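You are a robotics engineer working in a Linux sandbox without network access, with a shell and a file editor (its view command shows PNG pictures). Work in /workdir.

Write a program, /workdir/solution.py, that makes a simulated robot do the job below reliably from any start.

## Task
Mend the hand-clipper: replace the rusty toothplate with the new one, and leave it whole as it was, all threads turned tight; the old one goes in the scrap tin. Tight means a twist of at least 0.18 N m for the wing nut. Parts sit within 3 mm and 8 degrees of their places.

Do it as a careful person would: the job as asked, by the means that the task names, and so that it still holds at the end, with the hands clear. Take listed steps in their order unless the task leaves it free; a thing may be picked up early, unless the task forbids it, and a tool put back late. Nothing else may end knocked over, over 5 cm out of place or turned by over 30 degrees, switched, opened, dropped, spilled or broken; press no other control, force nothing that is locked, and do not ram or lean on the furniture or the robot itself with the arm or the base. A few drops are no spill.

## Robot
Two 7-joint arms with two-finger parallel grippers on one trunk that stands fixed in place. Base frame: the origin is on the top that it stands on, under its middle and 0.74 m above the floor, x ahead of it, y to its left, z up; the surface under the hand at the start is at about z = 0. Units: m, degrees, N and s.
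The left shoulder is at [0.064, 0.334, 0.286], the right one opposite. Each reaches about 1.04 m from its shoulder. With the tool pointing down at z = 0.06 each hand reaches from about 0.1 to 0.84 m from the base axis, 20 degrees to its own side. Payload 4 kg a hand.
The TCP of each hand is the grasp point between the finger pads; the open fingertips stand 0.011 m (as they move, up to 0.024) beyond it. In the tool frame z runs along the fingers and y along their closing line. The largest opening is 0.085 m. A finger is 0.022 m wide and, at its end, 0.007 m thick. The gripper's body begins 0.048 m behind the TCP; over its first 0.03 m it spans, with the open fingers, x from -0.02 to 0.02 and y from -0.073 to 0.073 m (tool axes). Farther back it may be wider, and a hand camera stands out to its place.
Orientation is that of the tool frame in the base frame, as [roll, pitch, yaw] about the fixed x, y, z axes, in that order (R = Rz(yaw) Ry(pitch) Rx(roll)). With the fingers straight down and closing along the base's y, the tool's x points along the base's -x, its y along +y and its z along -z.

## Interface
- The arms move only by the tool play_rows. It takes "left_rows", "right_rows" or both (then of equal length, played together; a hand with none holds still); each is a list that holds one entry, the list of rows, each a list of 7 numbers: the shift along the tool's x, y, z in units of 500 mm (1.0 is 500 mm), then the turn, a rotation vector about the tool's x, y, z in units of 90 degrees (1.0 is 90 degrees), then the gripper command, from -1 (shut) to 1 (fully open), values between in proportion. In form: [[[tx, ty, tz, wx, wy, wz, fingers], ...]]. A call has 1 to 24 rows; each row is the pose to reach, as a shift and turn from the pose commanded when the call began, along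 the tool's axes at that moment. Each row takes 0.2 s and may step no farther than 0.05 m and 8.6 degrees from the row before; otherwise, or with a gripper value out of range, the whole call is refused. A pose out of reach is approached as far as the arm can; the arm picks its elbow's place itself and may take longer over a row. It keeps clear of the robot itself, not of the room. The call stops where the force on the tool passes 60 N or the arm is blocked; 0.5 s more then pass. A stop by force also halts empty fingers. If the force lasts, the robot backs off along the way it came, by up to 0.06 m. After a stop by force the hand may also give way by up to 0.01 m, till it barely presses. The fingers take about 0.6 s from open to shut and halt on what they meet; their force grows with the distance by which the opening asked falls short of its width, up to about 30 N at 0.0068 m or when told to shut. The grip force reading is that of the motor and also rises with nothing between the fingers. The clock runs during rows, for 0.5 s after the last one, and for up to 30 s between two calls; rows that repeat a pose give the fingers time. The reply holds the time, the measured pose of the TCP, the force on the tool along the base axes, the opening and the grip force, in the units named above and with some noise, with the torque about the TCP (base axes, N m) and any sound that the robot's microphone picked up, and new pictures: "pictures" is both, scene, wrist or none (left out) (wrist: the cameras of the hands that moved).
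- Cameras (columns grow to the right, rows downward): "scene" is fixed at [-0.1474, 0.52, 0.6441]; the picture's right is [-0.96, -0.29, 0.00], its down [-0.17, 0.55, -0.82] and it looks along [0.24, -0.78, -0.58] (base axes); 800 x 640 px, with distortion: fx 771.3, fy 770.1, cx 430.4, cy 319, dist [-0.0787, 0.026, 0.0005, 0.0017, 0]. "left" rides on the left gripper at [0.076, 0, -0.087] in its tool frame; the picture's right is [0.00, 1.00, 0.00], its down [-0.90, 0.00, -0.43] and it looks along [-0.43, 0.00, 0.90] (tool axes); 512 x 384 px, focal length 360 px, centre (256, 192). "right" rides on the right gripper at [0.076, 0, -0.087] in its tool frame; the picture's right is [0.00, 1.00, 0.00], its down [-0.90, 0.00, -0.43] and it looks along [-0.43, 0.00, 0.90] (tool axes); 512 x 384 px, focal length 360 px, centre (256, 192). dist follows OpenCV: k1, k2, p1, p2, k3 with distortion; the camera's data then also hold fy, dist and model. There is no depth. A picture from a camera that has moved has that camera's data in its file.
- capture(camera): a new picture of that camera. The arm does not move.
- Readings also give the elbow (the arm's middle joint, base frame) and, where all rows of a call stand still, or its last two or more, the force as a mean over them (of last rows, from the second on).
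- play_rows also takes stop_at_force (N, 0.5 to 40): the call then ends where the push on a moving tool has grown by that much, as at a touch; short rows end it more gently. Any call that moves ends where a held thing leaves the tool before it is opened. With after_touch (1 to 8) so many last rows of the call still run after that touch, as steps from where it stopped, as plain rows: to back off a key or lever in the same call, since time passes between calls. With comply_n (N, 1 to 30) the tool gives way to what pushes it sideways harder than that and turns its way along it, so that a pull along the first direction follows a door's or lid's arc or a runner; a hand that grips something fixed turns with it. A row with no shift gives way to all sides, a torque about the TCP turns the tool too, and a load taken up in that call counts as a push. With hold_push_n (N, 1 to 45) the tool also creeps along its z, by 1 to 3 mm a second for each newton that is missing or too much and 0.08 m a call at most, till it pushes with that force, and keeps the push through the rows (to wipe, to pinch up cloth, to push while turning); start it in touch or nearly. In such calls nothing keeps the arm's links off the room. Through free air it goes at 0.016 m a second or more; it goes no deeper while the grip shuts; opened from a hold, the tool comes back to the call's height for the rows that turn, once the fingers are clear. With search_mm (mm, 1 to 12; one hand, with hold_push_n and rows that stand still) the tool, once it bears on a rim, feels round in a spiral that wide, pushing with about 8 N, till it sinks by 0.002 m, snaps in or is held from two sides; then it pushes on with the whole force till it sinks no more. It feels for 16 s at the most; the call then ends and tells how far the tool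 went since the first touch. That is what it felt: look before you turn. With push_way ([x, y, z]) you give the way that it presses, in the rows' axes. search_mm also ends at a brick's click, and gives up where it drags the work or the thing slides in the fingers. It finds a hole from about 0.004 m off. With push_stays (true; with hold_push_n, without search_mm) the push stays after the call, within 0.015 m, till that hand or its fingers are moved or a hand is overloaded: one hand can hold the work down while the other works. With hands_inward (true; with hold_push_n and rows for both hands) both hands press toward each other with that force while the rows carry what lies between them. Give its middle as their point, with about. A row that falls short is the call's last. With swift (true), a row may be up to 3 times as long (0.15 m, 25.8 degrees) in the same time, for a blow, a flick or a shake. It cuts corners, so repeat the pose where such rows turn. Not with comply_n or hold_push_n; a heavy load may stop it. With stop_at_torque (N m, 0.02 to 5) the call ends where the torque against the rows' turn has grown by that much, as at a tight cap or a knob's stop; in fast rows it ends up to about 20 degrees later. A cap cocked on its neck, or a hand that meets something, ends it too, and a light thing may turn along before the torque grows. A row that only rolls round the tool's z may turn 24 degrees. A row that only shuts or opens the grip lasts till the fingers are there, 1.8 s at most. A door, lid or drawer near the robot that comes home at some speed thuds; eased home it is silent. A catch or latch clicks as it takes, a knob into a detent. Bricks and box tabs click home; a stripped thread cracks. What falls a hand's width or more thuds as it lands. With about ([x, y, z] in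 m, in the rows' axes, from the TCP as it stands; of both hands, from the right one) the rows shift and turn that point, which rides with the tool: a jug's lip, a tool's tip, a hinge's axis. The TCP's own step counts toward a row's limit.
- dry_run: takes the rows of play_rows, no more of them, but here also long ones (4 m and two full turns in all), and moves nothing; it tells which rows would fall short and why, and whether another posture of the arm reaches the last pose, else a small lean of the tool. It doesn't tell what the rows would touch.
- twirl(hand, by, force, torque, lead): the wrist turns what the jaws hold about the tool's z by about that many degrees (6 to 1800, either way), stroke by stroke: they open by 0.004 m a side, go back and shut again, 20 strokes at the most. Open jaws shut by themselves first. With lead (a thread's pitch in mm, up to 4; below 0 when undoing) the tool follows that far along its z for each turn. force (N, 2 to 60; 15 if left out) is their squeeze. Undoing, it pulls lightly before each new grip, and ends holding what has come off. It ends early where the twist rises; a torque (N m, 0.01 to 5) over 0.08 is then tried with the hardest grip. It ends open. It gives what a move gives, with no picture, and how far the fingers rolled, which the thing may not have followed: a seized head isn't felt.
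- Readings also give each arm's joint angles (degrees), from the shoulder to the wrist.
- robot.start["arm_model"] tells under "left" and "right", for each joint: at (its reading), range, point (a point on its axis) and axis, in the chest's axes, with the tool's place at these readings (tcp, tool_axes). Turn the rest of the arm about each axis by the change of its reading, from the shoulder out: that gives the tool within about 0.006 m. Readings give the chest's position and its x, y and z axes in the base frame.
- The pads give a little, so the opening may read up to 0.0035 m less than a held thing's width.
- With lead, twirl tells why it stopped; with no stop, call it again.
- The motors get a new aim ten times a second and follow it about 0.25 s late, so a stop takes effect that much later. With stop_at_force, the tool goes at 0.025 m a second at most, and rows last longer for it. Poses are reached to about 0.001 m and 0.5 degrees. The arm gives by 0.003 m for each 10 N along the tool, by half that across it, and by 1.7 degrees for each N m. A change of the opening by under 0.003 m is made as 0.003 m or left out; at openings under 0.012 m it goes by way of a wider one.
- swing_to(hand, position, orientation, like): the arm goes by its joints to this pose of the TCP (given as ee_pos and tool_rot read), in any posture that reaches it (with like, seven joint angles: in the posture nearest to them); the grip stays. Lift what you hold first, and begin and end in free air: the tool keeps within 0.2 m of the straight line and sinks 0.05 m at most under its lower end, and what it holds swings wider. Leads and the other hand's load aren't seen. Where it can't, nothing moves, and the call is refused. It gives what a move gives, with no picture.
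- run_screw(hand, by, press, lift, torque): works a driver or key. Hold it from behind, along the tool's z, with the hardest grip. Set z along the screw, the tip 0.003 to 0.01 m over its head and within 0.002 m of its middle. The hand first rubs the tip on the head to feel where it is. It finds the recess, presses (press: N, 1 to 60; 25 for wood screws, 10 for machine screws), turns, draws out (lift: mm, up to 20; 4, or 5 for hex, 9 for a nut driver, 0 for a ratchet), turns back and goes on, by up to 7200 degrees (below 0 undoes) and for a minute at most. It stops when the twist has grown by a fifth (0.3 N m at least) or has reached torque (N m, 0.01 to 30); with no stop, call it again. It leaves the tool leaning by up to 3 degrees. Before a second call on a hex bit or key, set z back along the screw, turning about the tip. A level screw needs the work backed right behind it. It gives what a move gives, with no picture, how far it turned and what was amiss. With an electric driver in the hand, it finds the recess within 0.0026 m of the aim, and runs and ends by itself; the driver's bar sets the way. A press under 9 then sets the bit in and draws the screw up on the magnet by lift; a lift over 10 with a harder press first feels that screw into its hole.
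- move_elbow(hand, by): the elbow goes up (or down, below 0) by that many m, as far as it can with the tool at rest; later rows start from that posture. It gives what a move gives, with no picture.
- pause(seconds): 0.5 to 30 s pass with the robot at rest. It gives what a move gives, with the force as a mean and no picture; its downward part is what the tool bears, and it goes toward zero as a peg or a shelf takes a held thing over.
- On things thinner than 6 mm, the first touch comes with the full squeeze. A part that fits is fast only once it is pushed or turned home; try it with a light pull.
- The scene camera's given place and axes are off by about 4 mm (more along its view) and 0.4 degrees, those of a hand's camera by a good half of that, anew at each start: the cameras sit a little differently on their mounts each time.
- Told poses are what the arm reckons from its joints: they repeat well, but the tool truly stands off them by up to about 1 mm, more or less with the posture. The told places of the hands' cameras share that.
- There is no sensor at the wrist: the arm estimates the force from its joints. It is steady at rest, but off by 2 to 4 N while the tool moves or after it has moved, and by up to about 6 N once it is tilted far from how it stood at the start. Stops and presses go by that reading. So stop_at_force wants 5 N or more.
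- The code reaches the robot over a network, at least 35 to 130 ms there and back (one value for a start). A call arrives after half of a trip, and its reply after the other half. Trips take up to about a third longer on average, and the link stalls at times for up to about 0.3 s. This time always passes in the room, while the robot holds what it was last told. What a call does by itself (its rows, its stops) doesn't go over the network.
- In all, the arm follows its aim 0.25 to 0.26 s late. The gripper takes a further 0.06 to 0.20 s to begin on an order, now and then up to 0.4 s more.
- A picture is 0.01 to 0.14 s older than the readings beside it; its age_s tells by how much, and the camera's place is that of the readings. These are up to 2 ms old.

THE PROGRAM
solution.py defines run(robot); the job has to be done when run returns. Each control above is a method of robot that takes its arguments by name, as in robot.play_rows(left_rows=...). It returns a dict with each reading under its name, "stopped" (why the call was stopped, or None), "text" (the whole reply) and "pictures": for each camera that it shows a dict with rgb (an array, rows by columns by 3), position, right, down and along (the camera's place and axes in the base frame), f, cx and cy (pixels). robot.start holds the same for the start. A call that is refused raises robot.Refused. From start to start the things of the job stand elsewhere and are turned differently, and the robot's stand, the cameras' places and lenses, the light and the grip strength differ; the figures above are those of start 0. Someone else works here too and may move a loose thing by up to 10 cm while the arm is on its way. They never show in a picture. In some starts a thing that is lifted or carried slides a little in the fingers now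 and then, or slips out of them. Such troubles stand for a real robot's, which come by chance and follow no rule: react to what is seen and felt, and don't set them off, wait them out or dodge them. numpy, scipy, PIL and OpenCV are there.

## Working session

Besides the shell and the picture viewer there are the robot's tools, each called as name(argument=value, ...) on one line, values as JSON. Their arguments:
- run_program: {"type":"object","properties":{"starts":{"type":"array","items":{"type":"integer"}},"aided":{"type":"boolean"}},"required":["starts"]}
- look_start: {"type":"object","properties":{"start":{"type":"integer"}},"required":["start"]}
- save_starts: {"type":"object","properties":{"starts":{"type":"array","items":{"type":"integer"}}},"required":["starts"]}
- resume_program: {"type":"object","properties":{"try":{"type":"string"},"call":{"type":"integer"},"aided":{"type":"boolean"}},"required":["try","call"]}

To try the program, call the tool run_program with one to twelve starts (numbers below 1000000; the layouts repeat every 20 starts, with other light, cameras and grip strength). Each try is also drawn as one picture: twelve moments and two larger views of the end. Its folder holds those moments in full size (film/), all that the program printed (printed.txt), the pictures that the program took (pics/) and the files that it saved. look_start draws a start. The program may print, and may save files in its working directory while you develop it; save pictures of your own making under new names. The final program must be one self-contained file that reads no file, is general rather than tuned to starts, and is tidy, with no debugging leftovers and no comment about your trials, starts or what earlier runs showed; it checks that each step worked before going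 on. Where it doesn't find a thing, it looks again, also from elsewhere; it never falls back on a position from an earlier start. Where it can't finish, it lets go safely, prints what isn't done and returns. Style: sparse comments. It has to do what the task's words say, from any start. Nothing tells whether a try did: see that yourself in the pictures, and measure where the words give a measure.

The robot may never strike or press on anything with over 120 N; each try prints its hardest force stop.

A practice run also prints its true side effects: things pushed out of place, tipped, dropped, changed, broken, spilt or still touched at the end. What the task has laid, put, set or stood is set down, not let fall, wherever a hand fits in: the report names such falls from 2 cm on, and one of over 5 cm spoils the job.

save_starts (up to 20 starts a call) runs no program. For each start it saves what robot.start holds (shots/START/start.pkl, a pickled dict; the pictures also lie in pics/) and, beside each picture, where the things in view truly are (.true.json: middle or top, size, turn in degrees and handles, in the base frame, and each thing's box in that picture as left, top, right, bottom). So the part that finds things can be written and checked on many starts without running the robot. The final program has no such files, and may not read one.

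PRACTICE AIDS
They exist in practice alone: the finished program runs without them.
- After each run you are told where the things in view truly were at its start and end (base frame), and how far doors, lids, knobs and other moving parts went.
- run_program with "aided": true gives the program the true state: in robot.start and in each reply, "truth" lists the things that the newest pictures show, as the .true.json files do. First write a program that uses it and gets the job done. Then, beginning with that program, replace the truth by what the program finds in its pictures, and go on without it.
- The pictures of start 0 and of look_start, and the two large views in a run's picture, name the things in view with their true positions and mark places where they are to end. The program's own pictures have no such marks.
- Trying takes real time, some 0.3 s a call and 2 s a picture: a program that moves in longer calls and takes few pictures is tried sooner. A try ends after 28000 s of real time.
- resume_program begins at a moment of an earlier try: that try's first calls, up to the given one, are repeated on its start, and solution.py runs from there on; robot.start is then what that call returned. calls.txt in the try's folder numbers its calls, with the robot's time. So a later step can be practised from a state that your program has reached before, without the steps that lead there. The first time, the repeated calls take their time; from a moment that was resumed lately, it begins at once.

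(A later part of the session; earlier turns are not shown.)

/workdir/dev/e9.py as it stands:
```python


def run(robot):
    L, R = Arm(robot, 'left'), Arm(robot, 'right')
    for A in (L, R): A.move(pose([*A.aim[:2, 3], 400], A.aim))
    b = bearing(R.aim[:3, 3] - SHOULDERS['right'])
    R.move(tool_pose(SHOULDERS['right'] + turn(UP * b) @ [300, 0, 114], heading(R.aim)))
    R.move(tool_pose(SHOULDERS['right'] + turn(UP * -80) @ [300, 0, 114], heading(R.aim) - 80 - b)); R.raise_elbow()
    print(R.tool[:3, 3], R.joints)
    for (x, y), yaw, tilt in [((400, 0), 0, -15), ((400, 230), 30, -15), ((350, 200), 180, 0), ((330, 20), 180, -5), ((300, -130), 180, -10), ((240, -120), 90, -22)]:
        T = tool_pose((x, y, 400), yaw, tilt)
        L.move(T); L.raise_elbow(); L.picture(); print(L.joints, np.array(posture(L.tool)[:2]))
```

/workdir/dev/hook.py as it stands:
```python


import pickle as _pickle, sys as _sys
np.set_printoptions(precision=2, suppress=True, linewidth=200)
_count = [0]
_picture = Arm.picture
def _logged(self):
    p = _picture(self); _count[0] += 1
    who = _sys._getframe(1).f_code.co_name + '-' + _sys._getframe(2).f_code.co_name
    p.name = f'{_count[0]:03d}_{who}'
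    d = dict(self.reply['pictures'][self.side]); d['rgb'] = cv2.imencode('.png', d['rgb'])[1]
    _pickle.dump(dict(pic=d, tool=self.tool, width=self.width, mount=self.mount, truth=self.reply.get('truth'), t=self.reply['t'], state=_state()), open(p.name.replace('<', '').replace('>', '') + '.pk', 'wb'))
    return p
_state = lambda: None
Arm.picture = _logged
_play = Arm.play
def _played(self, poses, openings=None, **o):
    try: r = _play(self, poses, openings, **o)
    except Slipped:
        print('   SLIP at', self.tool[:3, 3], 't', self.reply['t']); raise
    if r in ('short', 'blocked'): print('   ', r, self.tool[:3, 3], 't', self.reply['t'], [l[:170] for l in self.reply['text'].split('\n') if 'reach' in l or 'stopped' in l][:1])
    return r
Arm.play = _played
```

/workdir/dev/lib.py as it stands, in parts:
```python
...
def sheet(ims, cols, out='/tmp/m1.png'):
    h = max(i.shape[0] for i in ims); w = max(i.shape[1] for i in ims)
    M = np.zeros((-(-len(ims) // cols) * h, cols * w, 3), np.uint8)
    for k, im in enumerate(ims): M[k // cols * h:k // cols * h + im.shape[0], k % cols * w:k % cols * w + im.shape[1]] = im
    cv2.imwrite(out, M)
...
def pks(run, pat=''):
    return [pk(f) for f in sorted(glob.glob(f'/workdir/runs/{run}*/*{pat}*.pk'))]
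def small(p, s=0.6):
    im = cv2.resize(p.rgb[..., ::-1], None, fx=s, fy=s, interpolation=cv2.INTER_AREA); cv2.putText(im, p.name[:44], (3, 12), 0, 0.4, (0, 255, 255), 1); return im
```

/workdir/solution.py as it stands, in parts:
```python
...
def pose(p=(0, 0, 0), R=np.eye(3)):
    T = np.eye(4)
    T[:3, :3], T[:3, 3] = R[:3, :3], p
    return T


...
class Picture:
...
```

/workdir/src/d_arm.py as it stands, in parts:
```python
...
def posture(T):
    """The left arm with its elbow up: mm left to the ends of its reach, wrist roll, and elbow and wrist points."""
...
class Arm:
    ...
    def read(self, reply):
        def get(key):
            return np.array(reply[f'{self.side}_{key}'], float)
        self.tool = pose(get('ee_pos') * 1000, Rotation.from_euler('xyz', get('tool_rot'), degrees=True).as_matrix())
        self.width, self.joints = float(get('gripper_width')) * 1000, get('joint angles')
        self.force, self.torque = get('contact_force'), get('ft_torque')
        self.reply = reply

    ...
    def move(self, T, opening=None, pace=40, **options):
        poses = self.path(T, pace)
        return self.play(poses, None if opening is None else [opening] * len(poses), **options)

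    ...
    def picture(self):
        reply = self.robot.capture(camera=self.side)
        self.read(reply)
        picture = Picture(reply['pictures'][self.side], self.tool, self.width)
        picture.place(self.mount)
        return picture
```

run_program(starts=[0,2,9,10,12,15,17,19,28,34,41,58], aided=true)

```text
start 0: the program crashed; ended at 8 s after 8 calls; force stops 0; side effects: none; picture: runs/010_start0/film.png
truly, at the start (base frame, m): new toothplate middle [0.013, -0.177, 0.007], turned 26.0 degrees; thumb handle middle [0.172, -0.229, 0.044], turned 0.0 degrees; finger lever middle [0.203, -0.224, 0.047], turned 0.0 degrees; head cover middle [0.19, -0.166, 0.051], turned 0.0 degrees; brass washer middle [0.19, -0.165, 0.066], turned 0.0 degrees; wing nut middle [0.19, -0.165, 0.079], turned 0.0 degrees; rusty toothplate middle [0.19, -0.143, 0.042], turned 0.0 degrees; scrap tin top [0.165, 0.03, 0.004], turned 38.0 degrees; clipper leaflet middle [0.451, -0.205, 0.133], turned -101.0 degrees
truly, at the end (base frame, m): new toothplate middle [0.013, -0.177, 0.007], turned 26.0 degrees; thumb handle middle [0.172, -0.229, 0.044], turned 0.0 degrees; finger lever middle [0.203, -0.224, 0.047], turned 0.0 degrees; head cover middle [0.19, -0.166, 0.051], turned 0.0 degrees; brass washer middle [0.19, -0.165, 0.066], turned 0.0 degrees; wing nut middle [0.19, -0.165, 0.079], turned 0.0 degrees; rusty toothplate middle [0.19, -0.143, 0.042], turned 0.0 degrees; scrap tin top [0.165, 0.03, 0.004], turned 38.0 degrees; clipper leaflet middle [0.451, -0.205, 0.133], turned -101.0 degrees
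[ 111.9 -625.9  400.2] [ -14.6   -6.9   58.6   92.7    5.9   90.9 -158.1]
Traceback (most recent call last):
  File "solution.py", line 504, in run
    L.move(T); L.raise_elbow(); L.picture(); print(L.joints, np.array(posture(L.tool)[:2]))
                                ~~~~~~~~~^^
  File "solution.py", line 477, in _logged
    p = _picture(self); _count[0] += 1
  File "solution.py", line 466, in picture
    self.read(reply)
    ~~~~~~~~~^^^^^^^
  File "solution.py", line 397, in read
    self.tool = pose(get('ee_pos') * 1000, Rotation.from_euler('xyz', get('tool_rot'), degrees=True).as_matrix())
                     ~~~^^^^^^^^^^
  File "solution.py", line 396, in get
    return np.array(reply[f'{self.side}_{key}'], float)
                    ~~~~~^^^^^^^^^^^^^^^^^^^^^^
KeyError: 'left_ee_pos'

start 2: the program crashed; ended at 13 s after 8 calls; force stops 0; side effects: none; picture: runs/010_start2/film.png
truly, at the start (base frame, m): new toothplate middle [0.06, 0.218, 0.007], turned 164.0 degrees; thumb handle middle [0.122, -0.129, 0.044], turned 0.0 degrees; finger lever middle [0.153, -0.124, 0.047], turned 0.0 degrees; head cover middle [0.14, -0.066, 0.051], turned 0.0 degrees; brass washer middle [0.14, -0.065, 0.066], turned 0.0 degrees; wing nut middle [0.14, -0.065, 0.079], turned 0.0 degrees; rusty toothplate middle [0.14, -0.043, 0.042], turned 0.0 degrees; scrap tin top [0.189, 0.138, 0.004], turned -82.0 degrees; clipper leaflet middle [0.308, -0.239, 0.133], turned -91.0 degrees; scrap tin middle [0.189, 0.138, 0.012], turned -82.0 degrees
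truly, at the end (base frame, m): new toothplate middle [0.06, 0.218, 0.007], turned 164.0 degrees; thumb handle middle [0.122, -0.129, 0.044], turned 0.0 degrees; finger lever middle [0.153, -0.124, 0.047], turned 0.0 degrees; head cover middle [0.14, -0.066, 0.051], turned 0.0 degrees; brass washer middle [0.14, -0.065, 0.066], turned 0.0 degrees; wing nut middle [0.14, -0.065, 0.079], turned 0.0 degrees; rusty toothplate middle [0.14, -0.043, 0.042], turned 0.0 degrees; scrap tin top [0.189, 0.138, 0.004], turned -82.0 degrees; clipper leaflet middle [0.308, -0.239, 0.133], turned -91.0 degrees
[ 111.6 -625.5  399.9] [-65.6  -2.3  13.9  91.7   0.7  90.7 163.9]
Traceback (most recent call last):
  File "solution.py", line 504, in run
    L.move(T); L.raise_elbow(); L.picture(); print(L.joints, np.array(posture(L.tool)[:2]))
                                ~~~~~~~~~^^
  File "solution.py", line 477, in _logged
    p = _picture(self); _count[0] += 1
  File "solution.py", line 466, in picture
    self.read(reply)
    ~~~~~~~~~^^^^^^^
  File "solution.py", line 397, in read
    self.tool = pose(get('ee_pos') * 1000, Rotation.from_euler('xyz', get('tool_rot'), degrees=True).as_matrix())
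                     ~~~^^^^^^^^^^
  File "solution.py", line 396, in get
    return np.array(reply[f'{self.side}_{key}'], float)
                    ~~~~~^^^^^^^^^^^^^^^^^^^^^^
KeyError: 'left_ee_pos'

start 9: the program crashed; ended at 13 s after 8 calls; force stops 0; side effects: none; picture: runs/010_start9/film.png
truly, at the start (base frame, m): new toothplate middle [0.072, -0.059, 0.007], turned 75.0 degrees; thumb handle middle [0.284, -0.111, 0.044], turned 45.0 degrees; finger lever middle [0.302, -0.085, 0.047], turned 45.0 degrees; head cover middle [0.252, -0.054, 0.051], turned 45.0 degrees; brass washer middle [0.251, -0.053, 0.066], turned 45.0 degrees; wing nut middle [0.251, -0.053, 0.079], turned 45.0 degrees; rusty toothplate middle [0.236, -0.038, 0.042], turned 45.0 degrees; clipper leaflet middle [0.462, 0.129, 0.133], turned -42.0 degrees; brass thumb nut middle [0.336, -0.392, 0.007], turned -44.0 degrees; scrap tin middle [0.221, 0.072, 0.012], turned -10.0 degrees
truly, at the end (base frame, m): new toothplate middle [0.072, -0.059, 0.007], turned 75.0 degrees; thumb handle middle [0.284, -0.111, 0.044], turned 45.0 degrees; finger lever middle [0.302, -0.085, 0.047], turned 45.0 degrees; head cover middle [0.252, -0.054, 0.051], turned 45.0 degrees; brass washer middle [0.251, -0.053, 0.066], turned 45.0 degrees; wing nut middle [0.251, -0.053, 0.079], turned 45.0 degrees; rusty toothplate middle [0.236, -0.038, 0.042], turned 45.0 degrees; scrap tin top [0.221, 0.072, 0.004], turned -10.0 degrees; clipper leaflet middle [0.462, 0.129, 0.133], turned -42.0 degrees; scrap tin middle [0.221, 0.072, 0.012], turned -10.0 degrees
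[ 113.3 -625.3  400.1] [ -7.9  -8.6  62.8  92.8   7.6  91.1 155. ]
Traceback (most recent call last):
  File "solution.py", line 504, in run
    L.move(T); L.raise_elbow(); L.picture(); print(L.joints, np.array(posture(L.tool)[:2]))
                                ~~~~~~~~~^^
  File "solution.py", line 477, in _logged
    p = _picture(self); _count[0] += 1
  File "solution.py", line 466, in picture
    self.read(reply)
    ~~~~~~~~~^^^^^^^
  File "solution.py", line 397, in read
    self.tool = pose(get('ee_pos') * 1000, Rotation.from_euler('xyz', get('tool_rot'), degrees=True).as_matrix())
                     ~~~^^^^^^^^^^
  File "solution.py", line 396, in get
    return np.array(reply[f'{self.side}_{key}'], float)
                    ~~~~~^^^^^^^^^^^^^^^^^^^^^^
KeyError: 'left_ee_pos'

start 10: the program crashed; ended at 14 s after 8 calls; force stops 0; side effects: none; picture: runs/010_start10/film.png
truly, at the start (base frame, m): new toothplate middle [0.049, 0.158, 0.007], turned -25.0 degrees; thumb handle middle [0.122, -0.079, 0.044], turned 0.0 degrees; finger lever middle [0.153, -0.074, 0.047], turned 0.0 degrees; head cover middle [0.14, -0.016, 0.051], turned 0.0 degrees; brass washer middle [0.14, -0.015, 0.066], turned 0.0 degrees; wing nut middle [0.14, -0.015, 0.079], turned 0.0 degrees; rusty toothplate middle [0.14, 0.007, 0.042], turned 0.0 degrees; scrap tin top [0.198, 0.152, 0.004], turned -37.0 degrees; clipper leaflet middle [0.445, -0.133, 0.133], turned -93.0 degrees; scrap tin middle [0.198, 0.152, 0.012], turned -37.0 degrees
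truly, at the end (base frame, m): new toothplate middle [0.049, 0.158, 0.007], turned -25.0 degrees; thumb handle middle [0.122, -0.079, 0.044], turned 0.0 degrees; finger lever middle [0.153, -0.074, 0.047], turned 0.0 degrees; head cover middle [0.14, -0.016, 0.051], turned 0.0 degrees; brass washer middle [0.14, -0.015, 0.066], turned 0.0 degrees; wing nut middle [0.14, -0.015, 0.079], turned 0.0 degrees; rusty toothplate middle [0.14, 0.007, 0.042], turned 0.0 degrees; scrap tin top [0.198, 0.152, 0.004], turned -37.0 degrees; clipper leaflet middle [0.445, -0.133, 0.133], turned -93.0 degrees
[ 112.7 -625.3  399.7] [-43.3  -3.6  34.4  92.4   2.   90.4 150.7]
Traceback (most recent call last):
  File "solution.py", line 504, in run
    L.move(T); L.raise_elbow(); L.picture(); print(L.joints, np.array(posture(L.tool)[:2]))
                                ~~~~~~~~~^^
  File "solution.py", line 477, in _logged
    p = _picture(self); _count[0] += 1
  File "solution.py", line 466, in picture
    self.read(reply)
    ~~~~~~~~~^^^^^^^
  File "solution.py", line 397, in read
    self.tool = pose(get('ee_pos') * 1000, Rotation.from_euler('xyz', get('tool_rot'), degrees=True).as_matrix())
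                     ~~~^^^^^^^^^^
  File "solution.py", line 396, in get
    return np.array(reply[f'{self.side}_{key}'], float)
                    ~~~~~^^^^^^^^^^^^^^^^^^^^^^
KeyError: 'left_ee_pos'

start 12: the program crashed; ended at 9 s after 8 calls; force stops 0; side effects: none; picture: runs/010_start12/film.png
truly, at the start (base frame, m): new toothplate middle [0.294, -0.041, 0.007], turned 70.0 degrees; thumb handle middle [0.272, -0.279, 0.044], turned 0.0 degrees; finger lever middle [0.303, -0.274, 0.047], turned 0.0 degrees; head cover middle [0.29, -0.216, 0.051], turned 0.0 degrees; brass washer middle [0.29, -0.215, 0.066], turned 0.0 degrees; wing nut middle [0.29, -0.215, 0.079], turned 0.0 degrees; scrap tin top [0.32, 0.055, 0.004], turned -90.0 degrees; clipper leaflet middle [0.516, -0.324, 0.133], turned -82.0 degrees; scrap tin middle [0.32, 0.055, 0.012], turned -90.0 degrees
truly, at the end (base frame, m): new toothplate middle [0.294, -0.041, 0.007], turned 70.0 degrees; thumb handle middle [0.272, -0.279, 0.044], turned 0.0 degrees; finger lever middle [0.303, -0.274, 0.047], turned 0.0 degrees; head cover middle [0.29, -0.216, 0.051], turned 0.0 degrees; brass washer middle [0.29, -0.215, 0.066], turned 0.0 degrees; wing nut middle [0.29, -0.215, 0.079], turned 0.0 degrees; rusty toothplate middle [0.29, -0.193, 0.042], turned 0.0 degrees; scrap tin top [0.32, 0.055, 0.004], turned -90.0 degrees; scrap tin middle [0.32, 0.055, 0.012], turned -90.0 degrees; brass thumb nut middle [0.11, -0.515, 0.007], turned -89.0 degrees
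[ 111.2 -625.5  399.7] [ -15.6   -6.9   57.9   92.9    5.8   90.7 -167.8]
Traceback (most recent call last):
  File "solution.py", line 504, in run
    L.move(T); L.raise_elbow(); L.picture(); print(L.joints, np.array(posture(L.tool)[:2]))
                                ~~~~~~~~~^^
  File "solution.py", line 477, in _logged
    p = _picture(self); _count[0] += 1
  File "solution.py", line 466, in picture
    self.read(reply)
    ~~~~~~~~~^^^^^^^
  File "solution.py", line 397, in read
    self.tool = pose(get('ee_pos') * 1000, Rotation.from_euler('xyz', get('tool_rot'), degrees=True).as_matrix())
                     ~~~^^^^^^^^^^
  File "solution.py", line 396, in get
    return np.array(reply[f'{self.side}_{key}'], float)
                    ~~~~~^^^^^^^^^^^^^^^^^^^^^^
KeyError: 'left_ee_pos'

start 15: the program crashed; ended at 8 s after 8 calls; force stops 0; side effects: none; picture: runs/010_start15/film.png
truly, at the start (base frame, m): new toothplate middle [0.065, -0.181, 0.007], turned -29.0 degrees; thumb handle middle [0.222, -0.279, 0.044], turned 0.0 degrees; finger lever middle [0.253, -0.274, 0.047], turned 0.0 degrees; head cover middle [0.24, -0.216, 0.051], turned 0.0 degrees; brass washer middle [0.24, -0.215, 0.066], turned 0.0 degrees; wing nut middle [0.24, -0.215, 0.079], turned 0.0 degrees; rusty toothplate middle [0.24, -0.193, 0.042], turned 0.0 degrees; scrap tin top [0.27, 0.055, 0.004], turned -90.0 degrees; clipper leaflet middle [0.421, -0.243, 0.133], turned -94.0 degrees; scrap tin middle [0.27, 0.055, 0.012], turned -90.0 degrees
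truly, at the end (base frame, m): new toothplate middle [0.065, -0.181, 0.007], turned -29.0 degrees; thumb handle middle [0.222, -0.279, 0.044], turned 0.0 degrees; finger lever middle [0.253, -0.274, 0.047], turned 0.0 degrees; head cover middle [0.24, -0.216, 0.051], turned 0.0 degrees; brass washer middle [0.24, -0.215, 0.066], turned 0.0 degrees; wing nut middle [0.24, -0.215, 0.079], turned 0.0 degrees; rusty toothplate middle [0.24, -0.193, 0.042], turned 0.0 degrees; scrap tin top [0.27, 0.055, 0.004], turned -90.0 degrees; clipper leaflet middle [0.421, -0.243, 0.133], turned -94.0 degrees; brass thumb nut middle [0.06, -0.515, 0.007], turned -89.0 degrees; scrap tin middle [0.27, 0.055, 0.012], turned -90.0 degrees
[ 112.9 -625.5  399.3] [ -28.6   -4.9   47.2   92.8    3.7   90.4 -150.9]
Traceback (most recent call last):
  File "solution.py", line 504, in run
    L.move(T); L.raise_elbow(); L.picture(); print(L.joints, np.array(posture(L.tool)[:2]))
                                ~~~~~~~~~^^
  File "solution.py", line 477, in _logged
    p = _picture(self); _count[0] += 1
  File "solution.py", line 466, in picture
    self.read(reply)
    ~~~~~~~~~^^^^^^^
  File "solution.py", line 397, in read
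    self.tool = pose(get('ee_pos') * 1000, Rotation.from_euler('xyz', get('tool_rot'), degrees=True).as_matrix())
                     ~~~^^^^^^^^^^
  File "solution.py", line 396, in get
    return np.array(reply[f'{self.side}_{key}'], float)
                    ~~~~~^^^^^^^^^^^^^^^^^^^^^^
KeyError: 'left_ee_pos'

start 17: the program crashed; ended at 10 s after 8 calls; force stops 0; side effects: none; picture: runs/010_start17/film.png
truly, at the start (base frame, m): new toothplate middle [0.127, -0.225, 0.007], turned 157.0 degrees; thumb handle middle [0.222, -0.229, 0.044], turned 0.0 degrees; finger lever middle [0.253, -0.224, 0.047], turned 0.0 degrees; head cover middle [0.24, -0.166, 0.051], turned 0.0 degrees; brass washer middle [0.24, -0.165, 0.066], turned 0.0 degrees; wing nut middle [0.24, -0.165, 0.079], turned 0.0 degrees; rusty toothplate middle [0.24, -0.143, 0.042], turned 0.0 degrees; scrap tin top [0.22, 0.104, 0.004], turned 20.0 degrees; clipper leaflet middle [0.429, -0.283, 0.133], turned -90.0 degrees
truly, at the end (base frame, m): new toothplate middle [0.127, -0.225, 0.007], turned 157.0 degrees; thumb handle middle [0.222, -0.229, 0.044], turned 0.0 degrees; finger lever middle [0.253, -0.224, 0.047], turned 0.0 degrees; head cover middle [0.24, -0.166, 0.051], turned 0.0 degrees; brass washer middle [0.24, -0.165, 0.066], turned 0.0 degrees; wing nut middle [0.24, -0.165, 0.079], turned 0.0 degrees; rusty toothplate middle [0.24, -0.143, 0.042], turned 0.0 degrees; scrap tin top [0.22, 0.104, 0.004], turned 20.0 degrees; clipper leaflet middle [0.429, -0.283, 0.133], turned -90.0 degrees; scrap tin middle [0.22, 0.104, 0.012], turned 20.0 degrees
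    short [540.2 -48.2 382.8] t 1.4 ['left hand out of reach, approached as far as the arm can: row 3 (row 3: joint 6 at its end (1 is at the shoulder); short by 0.018 m and 0.0 degrees)']
[ 113.1 -624.8  400.4] [ -22.2   -5.6   52.7   92.6    4.3   90.9 -155. ]
Traceback (most recent call last):
  File "solution.py", line 504, in run
    L.move(T); L.raise_elbow(); L.picture(); print(L.joints, np.array(posture(L.tool)[:2]))
                                ~~~~~~~~~^^
  File "solution.py", line 477, in _logged
    p = _picture(self); _count[0] += 1
  File "solution.py", line 466, in picture
    self.read(reply)
    ~~~~~~~~~^^^^^^^
  File "solution.py", line 397, in read
    self.tool = pose(get('ee_pos') * 1000, Rotation.from_euler('xyz', get('tool_rot'), degrees=True).as_matrix())
                     ~~~^^^^^^^^^^
  File "solution.py", line 396, in get
    return np.array(reply[f'{self.side}_{key}'], float)
                    ~~~~~^^^^^^^^^^^^^^^^^^^^^^
KeyError: 'left_ee_pos'

start 19: the program crashed; ended at 9 s after 8 calls; force stops 0; side effects: none; picture: runs/010_start19/film.png
truly, at the start (base frame, m): new toothplate middle [0.129, -0.015, 0.007], turned 58.0 degrees; thumb handle middle [0.122, -0.179, 0.044], turned 0.0 degrees; finger lever middle [0.153, -0.174, 0.047], turned 0.0 degrees; head cover middle [0.14, -0.116, 0.051], turned 0.0 degrees; brass washer middle [0.14, -0.115, 0.066], turned 0.0 degrees; wing nut middle [0.14, -0.115, 0.079], turned 0.0 degrees; rusty toothplate middle [0.14, -0.093, 0.042], turned 0.0 degrees; clipper leaflet middle [0.386, -0.095, 0.133], turned -104.0 degrees
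truly, at the end (base frame, m): new toothplate middle [0.129, -0.015, 0.007], turned 58.0 degrees; thumb handle middle [0.122, -0.179, 0.044], turned 0.0 degrees; finger lever middle [0.153, -0.174, 0.047], turned 0.0 degrees; head cover middle [0.14, -0.116, 0.051], turned 0.0 degrees; brass washer middle [0.14, -0.115, 0.066], turned 0.0 degrees; wing nut middle [0.14, -0.115, 0.079], turned 0.0 degrees; rusty toothplate middle [0.14, -0.093, 0.042], turned 0.0 degrees; clipper leaflet middle [0.386, -0.095, 0.133], turned -104.0 degrees
    short [537.  -84.9 350.5] t 1.2 ['left hand out of reach, approached as far as the arm can: row 2 (row 2: joint 6 at its end (1 is at the shoulder); short by 0.014 m and 0.0 degrees)']
[ 111.4 -625.7  400.4] [ -22.    -5.5   52.9   92.5    4.7   90.9 -155.4]
Traceback (most recent call last):
  File "solution.py", line 504, in run
    L.move(T); L.raise_elbow(); L.picture(); print(L.joints, np.array(posture(L.tool)[:2]))
                                ~~~~~~~~~^^
  File "solution.py", line 477, in _logged
    p = _picture(self); _count[0] += 1
  File "solution.py", line 466, in picture
    self.read(reply)
    ~~~~~~~~~^^^^^^^
  File "solution.py", line 397, in read
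    self.tool = pose(get('ee_pos') * 1000, Rotation.from_euler('xyz', get('tool_rot'), degrees=True).as_matrix())
                     ~~~^^^^^^^^^^
  File "solution.py", line 396, in get
    return np.array(reply[f'{self.side}_{key}'], float)
                    ~~~~~^^^^^^^^^^^^^^^^^^^^^^
KeyError: 'left_ee_pos'

start 28: the program crashed; ended at 9 s after 8 calls; force stops 0; side effects: none; picture: runs/010_start28/film.png
truly, at the start (base frame, m): new toothplate middle [0.094, 0.042, 0.007], turned 97.0 degrees; thumb handle middle [0.222, -0.179, 0.044], turned 0.0 degrees; finger lever middle [0.253, -0.174, 0.047], turned 0.0 degrees; head cover middle [0.24, -0.116, 0.051], turned 0.0 degrees; brass washer middle [0.24, -0.115, 0.066], turned 0.0 degrees; wing nut middle [0.24, -0.115, 0.079], turned 0.0 degrees; rusty toothplate middle [0.24, -0.093, 0.042], turned 0.0 degrees; scrap tin top [0.252, 0.082, 0.004], turned -92.0 degrees; clipper leaflet middle [0.445, -0.246, 0.133], turned -96.0 degrees; scrap tin middle [0.252, 0.082, 0.012], turned -92.0 degrees
truly, at the end (base frame, m): new toothplate middle [0.094, 0.042, 0.007], turned 97.0 degrees; thumb handle middle [0.222, -0.179, 0.044], turned 0.0 degrees; finger lever middle [0.253, -0.174, 0.047], turned 0.0 degrees; head cover middle [0.24, -0.116, 0.051], turned 0.0 degrees; brass washer middle [0.24, -0.115, 0.066], turned 0.0 degrees; wing nut middle [0.24, -0.115, 0.079], turned 0.0 degrees; rusty toothplate middle [0.24, -0.093, 0.042], turned 0.0 degrees; scrap tin top [0.252, 0.082, 0.004], turned -92.0 degrees; clipper leaflet middle [0.445, -0.246, 0.133], turned -96.0 degrees; scrap tin middle [0.252, 0.082, 0.012], turned -92.0 degrees
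[ 111.5 -625.9  399.6] [ -13.8   -7.4   58.8   93.     6.4   90.6 -168.2]
Traceback (most recent call last):
  File "solution.py", line 504, in run
    L.move(T); L.raise_elbow(); L.picture(); print(L.joints, np.array(posture(L.tool)[:2]))
                                ~~~~~~~~~^^
  File "solution.py", line 477, in _logged
    p = _picture(self); _count[0] += 1
  File "solution.py", line 466, in picture
    self.read(reply)
    ~~~~~~~~~^^^^^^^
  File "solution.py", line 397, in read
    self.tool = pose(get('ee_pos') * 1000, Rotation.from_euler('xyz', get('tool_rot'), degrees=True).as_matrix())
                     ~~~^^^^^^^^^^
  File "solution.py", line 396, in get
    return np.array(reply[f'{self.side}_{key}'], float)
                    ~~~~~^^^^^^^^^^^^^^^^^^^^^^
KeyError: 'left_ee_pos'

start 34: the program crashed; ended at 8 s after 8 calls; force stops 0; side effects: none; picture: runs/010_start34/film.png
truly, at the start (base frame, m): new toothplate middle [0.175, -0.148, 0.007], turned 138.0 degrees; thumb handle middle [0.272, -0.229, 0.044], turned 0.0 degrees; finger lever middle [0.303, -0.224, 0.047], turned 0.0 degrees; head cover middle [0.29, -0.166, 0.051], turned 0.0 degrees; brass washer middle [0.29, -0.165, 0.066], turned 0.0 degrees; wing nut middle [0.29, -0.165, 0.079], turned 0.0 degrees; rusty toothplate middle [0.29, -0.143, 0.042], turned 0.0 degrees; scrap tin top [0.296, -0.04, 0.004], turned -89.0 degrees; clipper leaflet middle [0.512, -0.259, 0.133], turned -75.0 degrees; scrap tin middle [0.296, -0.04, 0.012], turned -89.0 degrees
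truly, at the end (base frame, m): new toothplate middle [0.175, -0.148, 0.007], turned 138.0 degrees; thumb handle middle [0.272, -0.229, 0.044], turned 0.0 degrees; finger lever middle [0.303, -0.224, 0.047], turned 0.0 degrees; head cover middle [0.29, -0.166, 0.051], turned 0.0 degrees; brass washer middle [0.29, -0.165, 0.066], turned 0.0 degrees; wing nut middle [0.29, -0.165, 0.079], turned 0.0 degrees; rusty toothplate middle [0.29, -0.143, 0.042], turned 0.0 degrees; scrap tin top [0.296, -0.04, 0.004], turned -89.0 degrees; scrap tin middle [0.296, -0.04, 0.012], turned -89.0 degrees; clipper leaflet middle [0.512, -0.259, 0.133], turned -75.0 degrees
[ 111.6 -625.3  400.1] [  -9.    -8.4   62.1   92.9    7.5   91.  -164.6]
Traceback (most recent call last):
  File "solution.py", line 504, in run
    L.move(T); L.raise_elbow(); L.picture(); print(L.joints, np.array(posture(L.tool)[:2]))
                                ~~~~~~~~~^^
  File "solution.py", line 477, in _logged
    p = _picture(self); _count[0] += 1
  File "solution.py", line 466, in picture
    self.read(reply)
    ~~~~~~~~~^^^^^^^
  File "solution.py", line 397, in read
    self.tool = pose(get('ee_pos') * 1000, Rotation.from_euler('xyz', get('tool_rot'), degrees=True).as_matrix())
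                     ~~~^^^^^^^^^^
  File "solution.py", line 396, in get
    return np.array(reply[f'{self.side}_{key}'], float)
                    ~~~~~^^^^^^^^^^^^^^^^^^^^^^
KeyError: 'left_ee_pos'

start 41: the program crashed; ended at 9 s after 8 calls; force stops 0; side effects: none; picture: runs/010_start41/film.png
truly, at the start (base frame, m): new toothplate middle [0.169, -0.034, 0.007], turned 75.0 degrees; thumb handle middle [0.272, -0.229, 0.044], turned 0.0 degrees; finger lever middle [0.303, -0.224, 0.047], turned 0.0 degrees; head cover middle [0.29, -0.166, 0.051], turned 0.0 degrees; brass washer middle [0.29, -0.165, 0.066], turned 0.0 degrees; wing nut middle [0.29, -0.165, 0.079], turned 0.0 degrees; rusty toothplate middle [0.29, -0.143, 0.042], turned 0.0 degrees; scrap tin top [0.292, 0.005, 0.004], turned -91.0 degrees; clipper leaflet middle [0.515, -0.161, 0.133], turned -82.0 degrees; scrap tin middle [0.292, 0.005, 0.012], turned -91.0 degrees
truly, at the end (base frame, m): new toothplate middle [0.169, -0.034, 0.007], turned 75.0 degrees; thumb handle middle [0.272, -0.229, 0.044], turned 0.0 degrees; finger lever middle [0.303, -0.224, 0.047], turned 0.0 degrees; head cover middle [0.29, -0.166, 0.051], turned 0.0 degrees; brass washer middle [0.29, -0.165, 0.066], turned 0.0 degrees; wing nut middle [0.29, -0.165, 0.079], turned 0.0 degrees; rusty toothplate middle [0.29, -0.143, 0.042], turned 0.0 degrees; scrap tin top [0.292, 0.005, 0.004], turned -91.0 degrees; clipper leaflet middle [0.515, -0.161, 0.133], turned -82.0 degrees; scrap tin middle [0.292, 0.005, 0.012], turned -91.0 degrees
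[ 112.  -625.6  400. ] [ -15.5   -6.8   57.7   92.8    5.9   90.8 -159.7]
Traceback (most recent call last):
  File "solution.py", line 504, in run
    L.move(T); L.raise_elbow(); L.picture(); print(L.joints, np.array(posture(L.tool)[:2]))
                                ~~~~~~~~~^^
  File "solution.py", line 477, in _logged
    p = _picture(self); _count[0] += 1
  File "solution.py", line 466, in picture
    self.read(reply)
    ~~~~~~~~~^^^^^^^
  File "solution.py", line 397, in read
    self.tool = pose(get('ee_pos') * 1000, Rotation.from_euler('xyz', get('tool_rot'), degrees=True).as_matrix())
                     ~~~^^^^^^^^^^
  File "solution.py", line 396, in get
    return np.array(reply[f'{self.side}_{key}'], float)
                    ~~~~~^^^^^^^^^^^^^^^^^^^^^^
KeyError: 'left_ee_pos'

start 58: the program crashed; ended at 9 s after 8 calls; force stops 0; side effects: none; picture: runs/010_start58/film.png
truly, at the start (base frame, m): new toothplate middle [0.122, 0.06, 0.007], turned -51.0 degrees; thumb handle middle [0.222, -0.179, 0.044], turned 0.0 degrees; finger lever middle [0.253, -0.174, 0.047], turned 0.0 degrees; head cover middle [0.24, -0.116, 0.051], turned 0.0 degrees; brass washer middle [0.24, -0.115, 0.066], turned 0.0 degrees; wing nut middle [0.24, -0.115, 0.079], turned 0.0 degrees; rusty toothplate middle [0.24, -0.093, 0.042], turned 0.0 degrees; scrap tin top [0.312, 0.003, 0.004], turned -83.0 degrees; clipper leaflet middle [0.53, -0.204, 0.133], turned -96.0 degrees; scrap tin middle [0.312, 0.003, 0.012], turned -83.0 degrees
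truly, at the end (base frame, m): new toothplate middle [0.122, 0.06, 0.007], turned -51.0 degrees; thumb handle middle [0.222, -0.179, 0.044], turned 0.0 degrees; finger lever middle [0.253, -0.174, 0.047], turned 0.0 degrees; head cover middle [0.24, -0.116, 0.051], turned 0.0 degrees; brass washer middle [0.24, -0.115, 0.066], turned 0.0 degrees; wing nut middle [0.24, -0.115, 0.079], turned 0.0 degrees; rusty toothplate middle [0.24, -0.093, 0.042], turned 0.0 degrees; scrap tin top [0.312, 0.003, 0.004], turned -83.0 degrees; clipper leaflet middle [0.53, -0.204, 0.133], turned -96.0 degrees; scrap tin middle [0.312, 0.003, 0.012], turned -83.0 degrees
[ 111.  -625.2  400.2] [ -24.7   -5.3   50.8   92.7    4.1   90.7 -171.2]
Traceback (most recent call last):
  File "solution.py", line 504, in run
    L.move(T); L.raise_elbow(); L.picture(); print(L.joints, np.array(posture(L.tool)[:2]))
                                ~~~~~~~~~^^
  File "solution.py", line 477, in _logged
    p = _picture(self); _count[0] += 1
  File "solution.py", line 466, in picture
    self.read(reply)
    ~~~~~~~~~^^^^^^^
  File "solution.py", line 397, in read
    self.tool = pose(get('ee_pos') * 1000, Rotation.from_euler('xyz', get('tool_rot'), degrees=True).as_matrix())
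                     ~~~^^^^^^^^^^
  File "solution.py", line 396, in get
    return np.array(reply[f'{self.side}_{key}'], float)
                    ~~~~~^^^^^^^^^^^^^^^^^^^^^^
KeyError: 'left_ee_pos'
```

```bash
cd /workdir/dev; ls ../runs; python - <<'EOF'
from lib import *
sheet([small(p,0.62) for r in ('010','011','012','014','017') for p in pks(r)],6)
EOF
```

```text
002_start3
003_start16
004_start16
005_start16
006_start16
007_start5
008_start5
009_start5
010_start0
010_start10
010_start12
010_start15
010_start17
010_start19
010_start2
010_start28
010_start34
010_start41
010_start58
010_start9Traceback (most recent call last):
  File "<stdin>", line 2, in <module>
  File "/workdir/dev/lib.py", line 32, in sheet
    h = max(i.shape[0] for i in ims); w = max(i.shape[1] for i in ims)
ValueError: max() iterable argument is empty
```

View /tmp/m1.png

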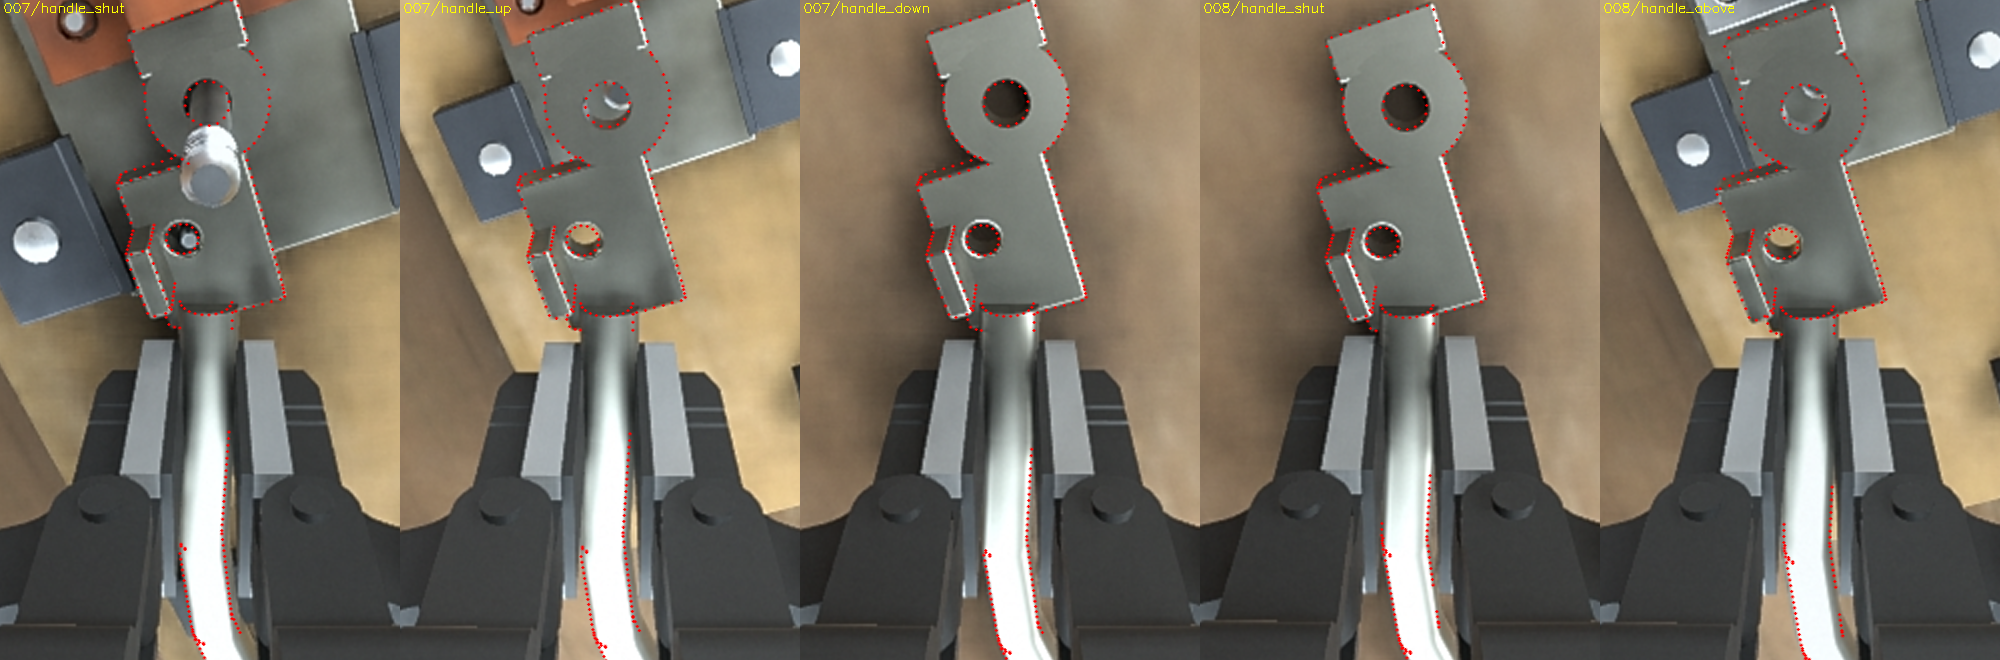

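```bash
cd /workdir/src; python - <<'EOF'
s=open('d_arm.py').read()
s=s.replace("""        reply = self.robot.capture(camera=self.side)
        self.read(reply)
        picture = Picture(reply['pictures'][self.side], self.tool, self.width)
""","""        picture = Picture(self.robot.capture(camera=self.side)['pictures'][self.side], self.tool, self.width)
""")
open('d_arm.py','w').write(s)
s=open('../dev/hook.py').read()
s=s.replace("    p = _picture(self); _count[0] += 1\n","""    real, got = self.robot, {}
    class Tap:
        def capture(_, **k):
            got.update(real.capture(**k)); return got
    self.robot = Tap(); p = _picture(self); self.robot = real; _count[0] += 1; _last[0] = got.get('truth')
""").replace("self.reply['pictures']","got['pictures']").replace("truth=self.reply.get('truth')","truth=got.get('truth')").replace("_count = [0]","_count = [0]; _last = [None]")
open('../dev/hook.py','w').write(s)
s=open('../dev/e9.py').read()
s=s.replace("    for A in (L, R): A.move(pose([*A.aim[:2, 3], 400], A.aim))","    for A in (L, R): A.move(pose([*A.aim[:2, 3], max(A.aim[2, 3], 340)], A.aim))").replace("((400, 0), 0, -15)","((380, 0), 0, -15)").replace("; print(L.joints, np.array(posture(L.tool)[:2]))","; print(L.joints[[2, 5, 6]], np.array(posture(L.tool)[:2]), end='')").replace("    print(R.tool[:3, 3], R.joints)\n","")
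open('../dev/e9.py','w').write(s)
EOF
cat a_*.py b_*.py c_*.py d_*.py ../dev/hook.py ../dev/e9.py > ../solution.py; rm -rf ../runs/010_*
```

```text
(no output)
```

run_program(starts=[0], aided=true)

```text
start 0: the program ran to its end; ended at 29 s after 23 calls; force stops 0; side effects: none; picture: runs/011_start0/film.png
truly, at the start (base frame, m): new toothplate middle [0.013, -0.177, 0.007], turned 26.0 degrees; thumb handle middle [0.172, -0.229, 0.044], turned 0.0 degrees; finger lever middle [0.203, -0.224, 0.047], turned 0.0 degrees; head cover middle [0.19, -0.166, 0.051], turned 0.0 degrees; brass washer middle [0.19, -0.165, 0.066], turned 0.0 degrees; wing nut middle [0.19, -0.165, 0.079], turned 0.0 degrees; rusty toothplate middle [0.19, -0.143, 0.042], turned 0.0 degrees; scrap tin top [0.165, 0.03, 0.004], turned 38.0 degrees; clipper leaflet middle [0.451, -0.205, 0.133], turned -101.0 degrees
truly, at the end (base frame, m): new toothplate middle [0.013, -0.177, 0.007], turned 26.0 degrees; thumb handle middle [0.172, -0.229, 0.044], turned 0.0 degrees; finger lever middle [0.203, -0.224, 0.047], turned 0.0 degrees; head cover middle [0.19, -0.166, 0.051], turned 0.0 degrees; brass washer middle [0.19, -0.165, 0.066], turned 0.0 degrees; wing nut middle [0.19, -0.165, 0.079], turned 0.0 degrees; rusty toothplate middle [0.19, -0.143, 0.042], turned 0.0 degrees; scrap tin top [0.165, 0.03, 0.004], turned 38.0 degrees; clipper leaflet middle [0.451, -0.205, 0.133], turned -101.0 degrees; scrap tin middle [0.165, 0.03, 0.012], turned 38.0 degrees
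[ -0.4 109.9 138.1] [ 10.97 138.29][ 11.  102.8 143.4] [ 48.98 140.78][ 11.4  90.4 -23.8] [107.99 -24.19][  4.1  88.6 -50.8] [117.01 -51.87][  0.6  93.5 -66.5] [ 73.43 -66.93][-18.8  67.4  27.3] [170.79  30.56]
```

```bash
cd /workdir/dev; ls ../runs | tail -1; python - <<'EOF'
from lib import *
sheet([small(p,0.8) for p in pks('01?')],3)
EOF
```

```text
011_start0
```

View /tmp/m1.png

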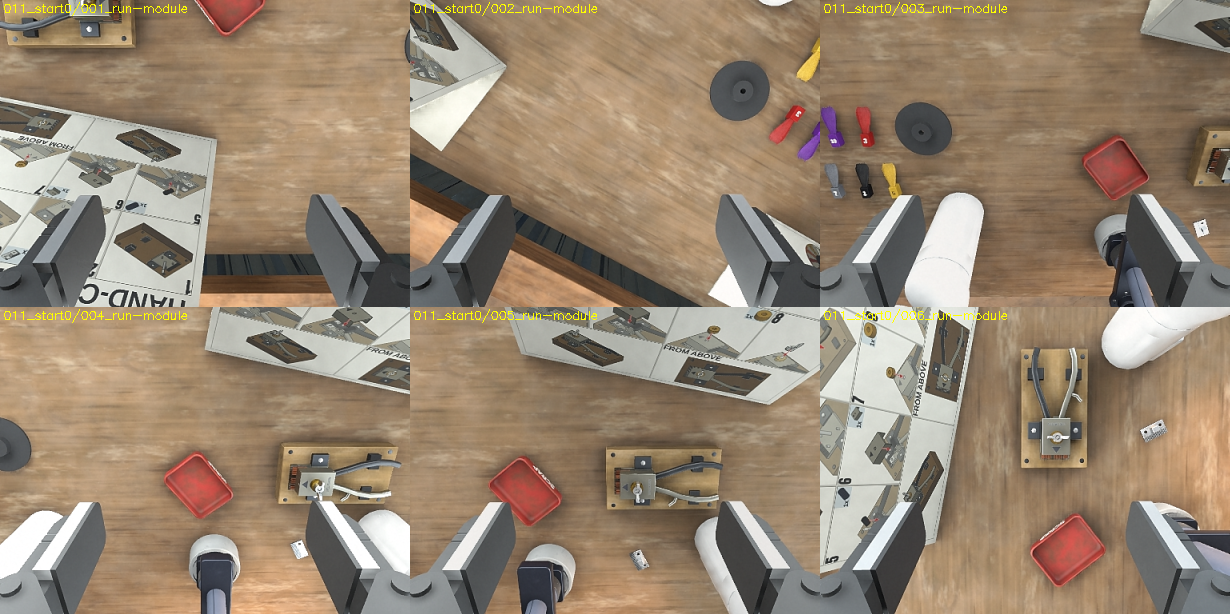

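```bash
cd /workdir/src; sed -i 's/; print(L.joints\[\[2, 5, 6\]\].*$//' ../dev/e9.py; cat a_*.py b_*.py c_*.py d_*.py ../dev/hook.py ../dev/e9.py > ../solution.py
```

```text
(no output)
```

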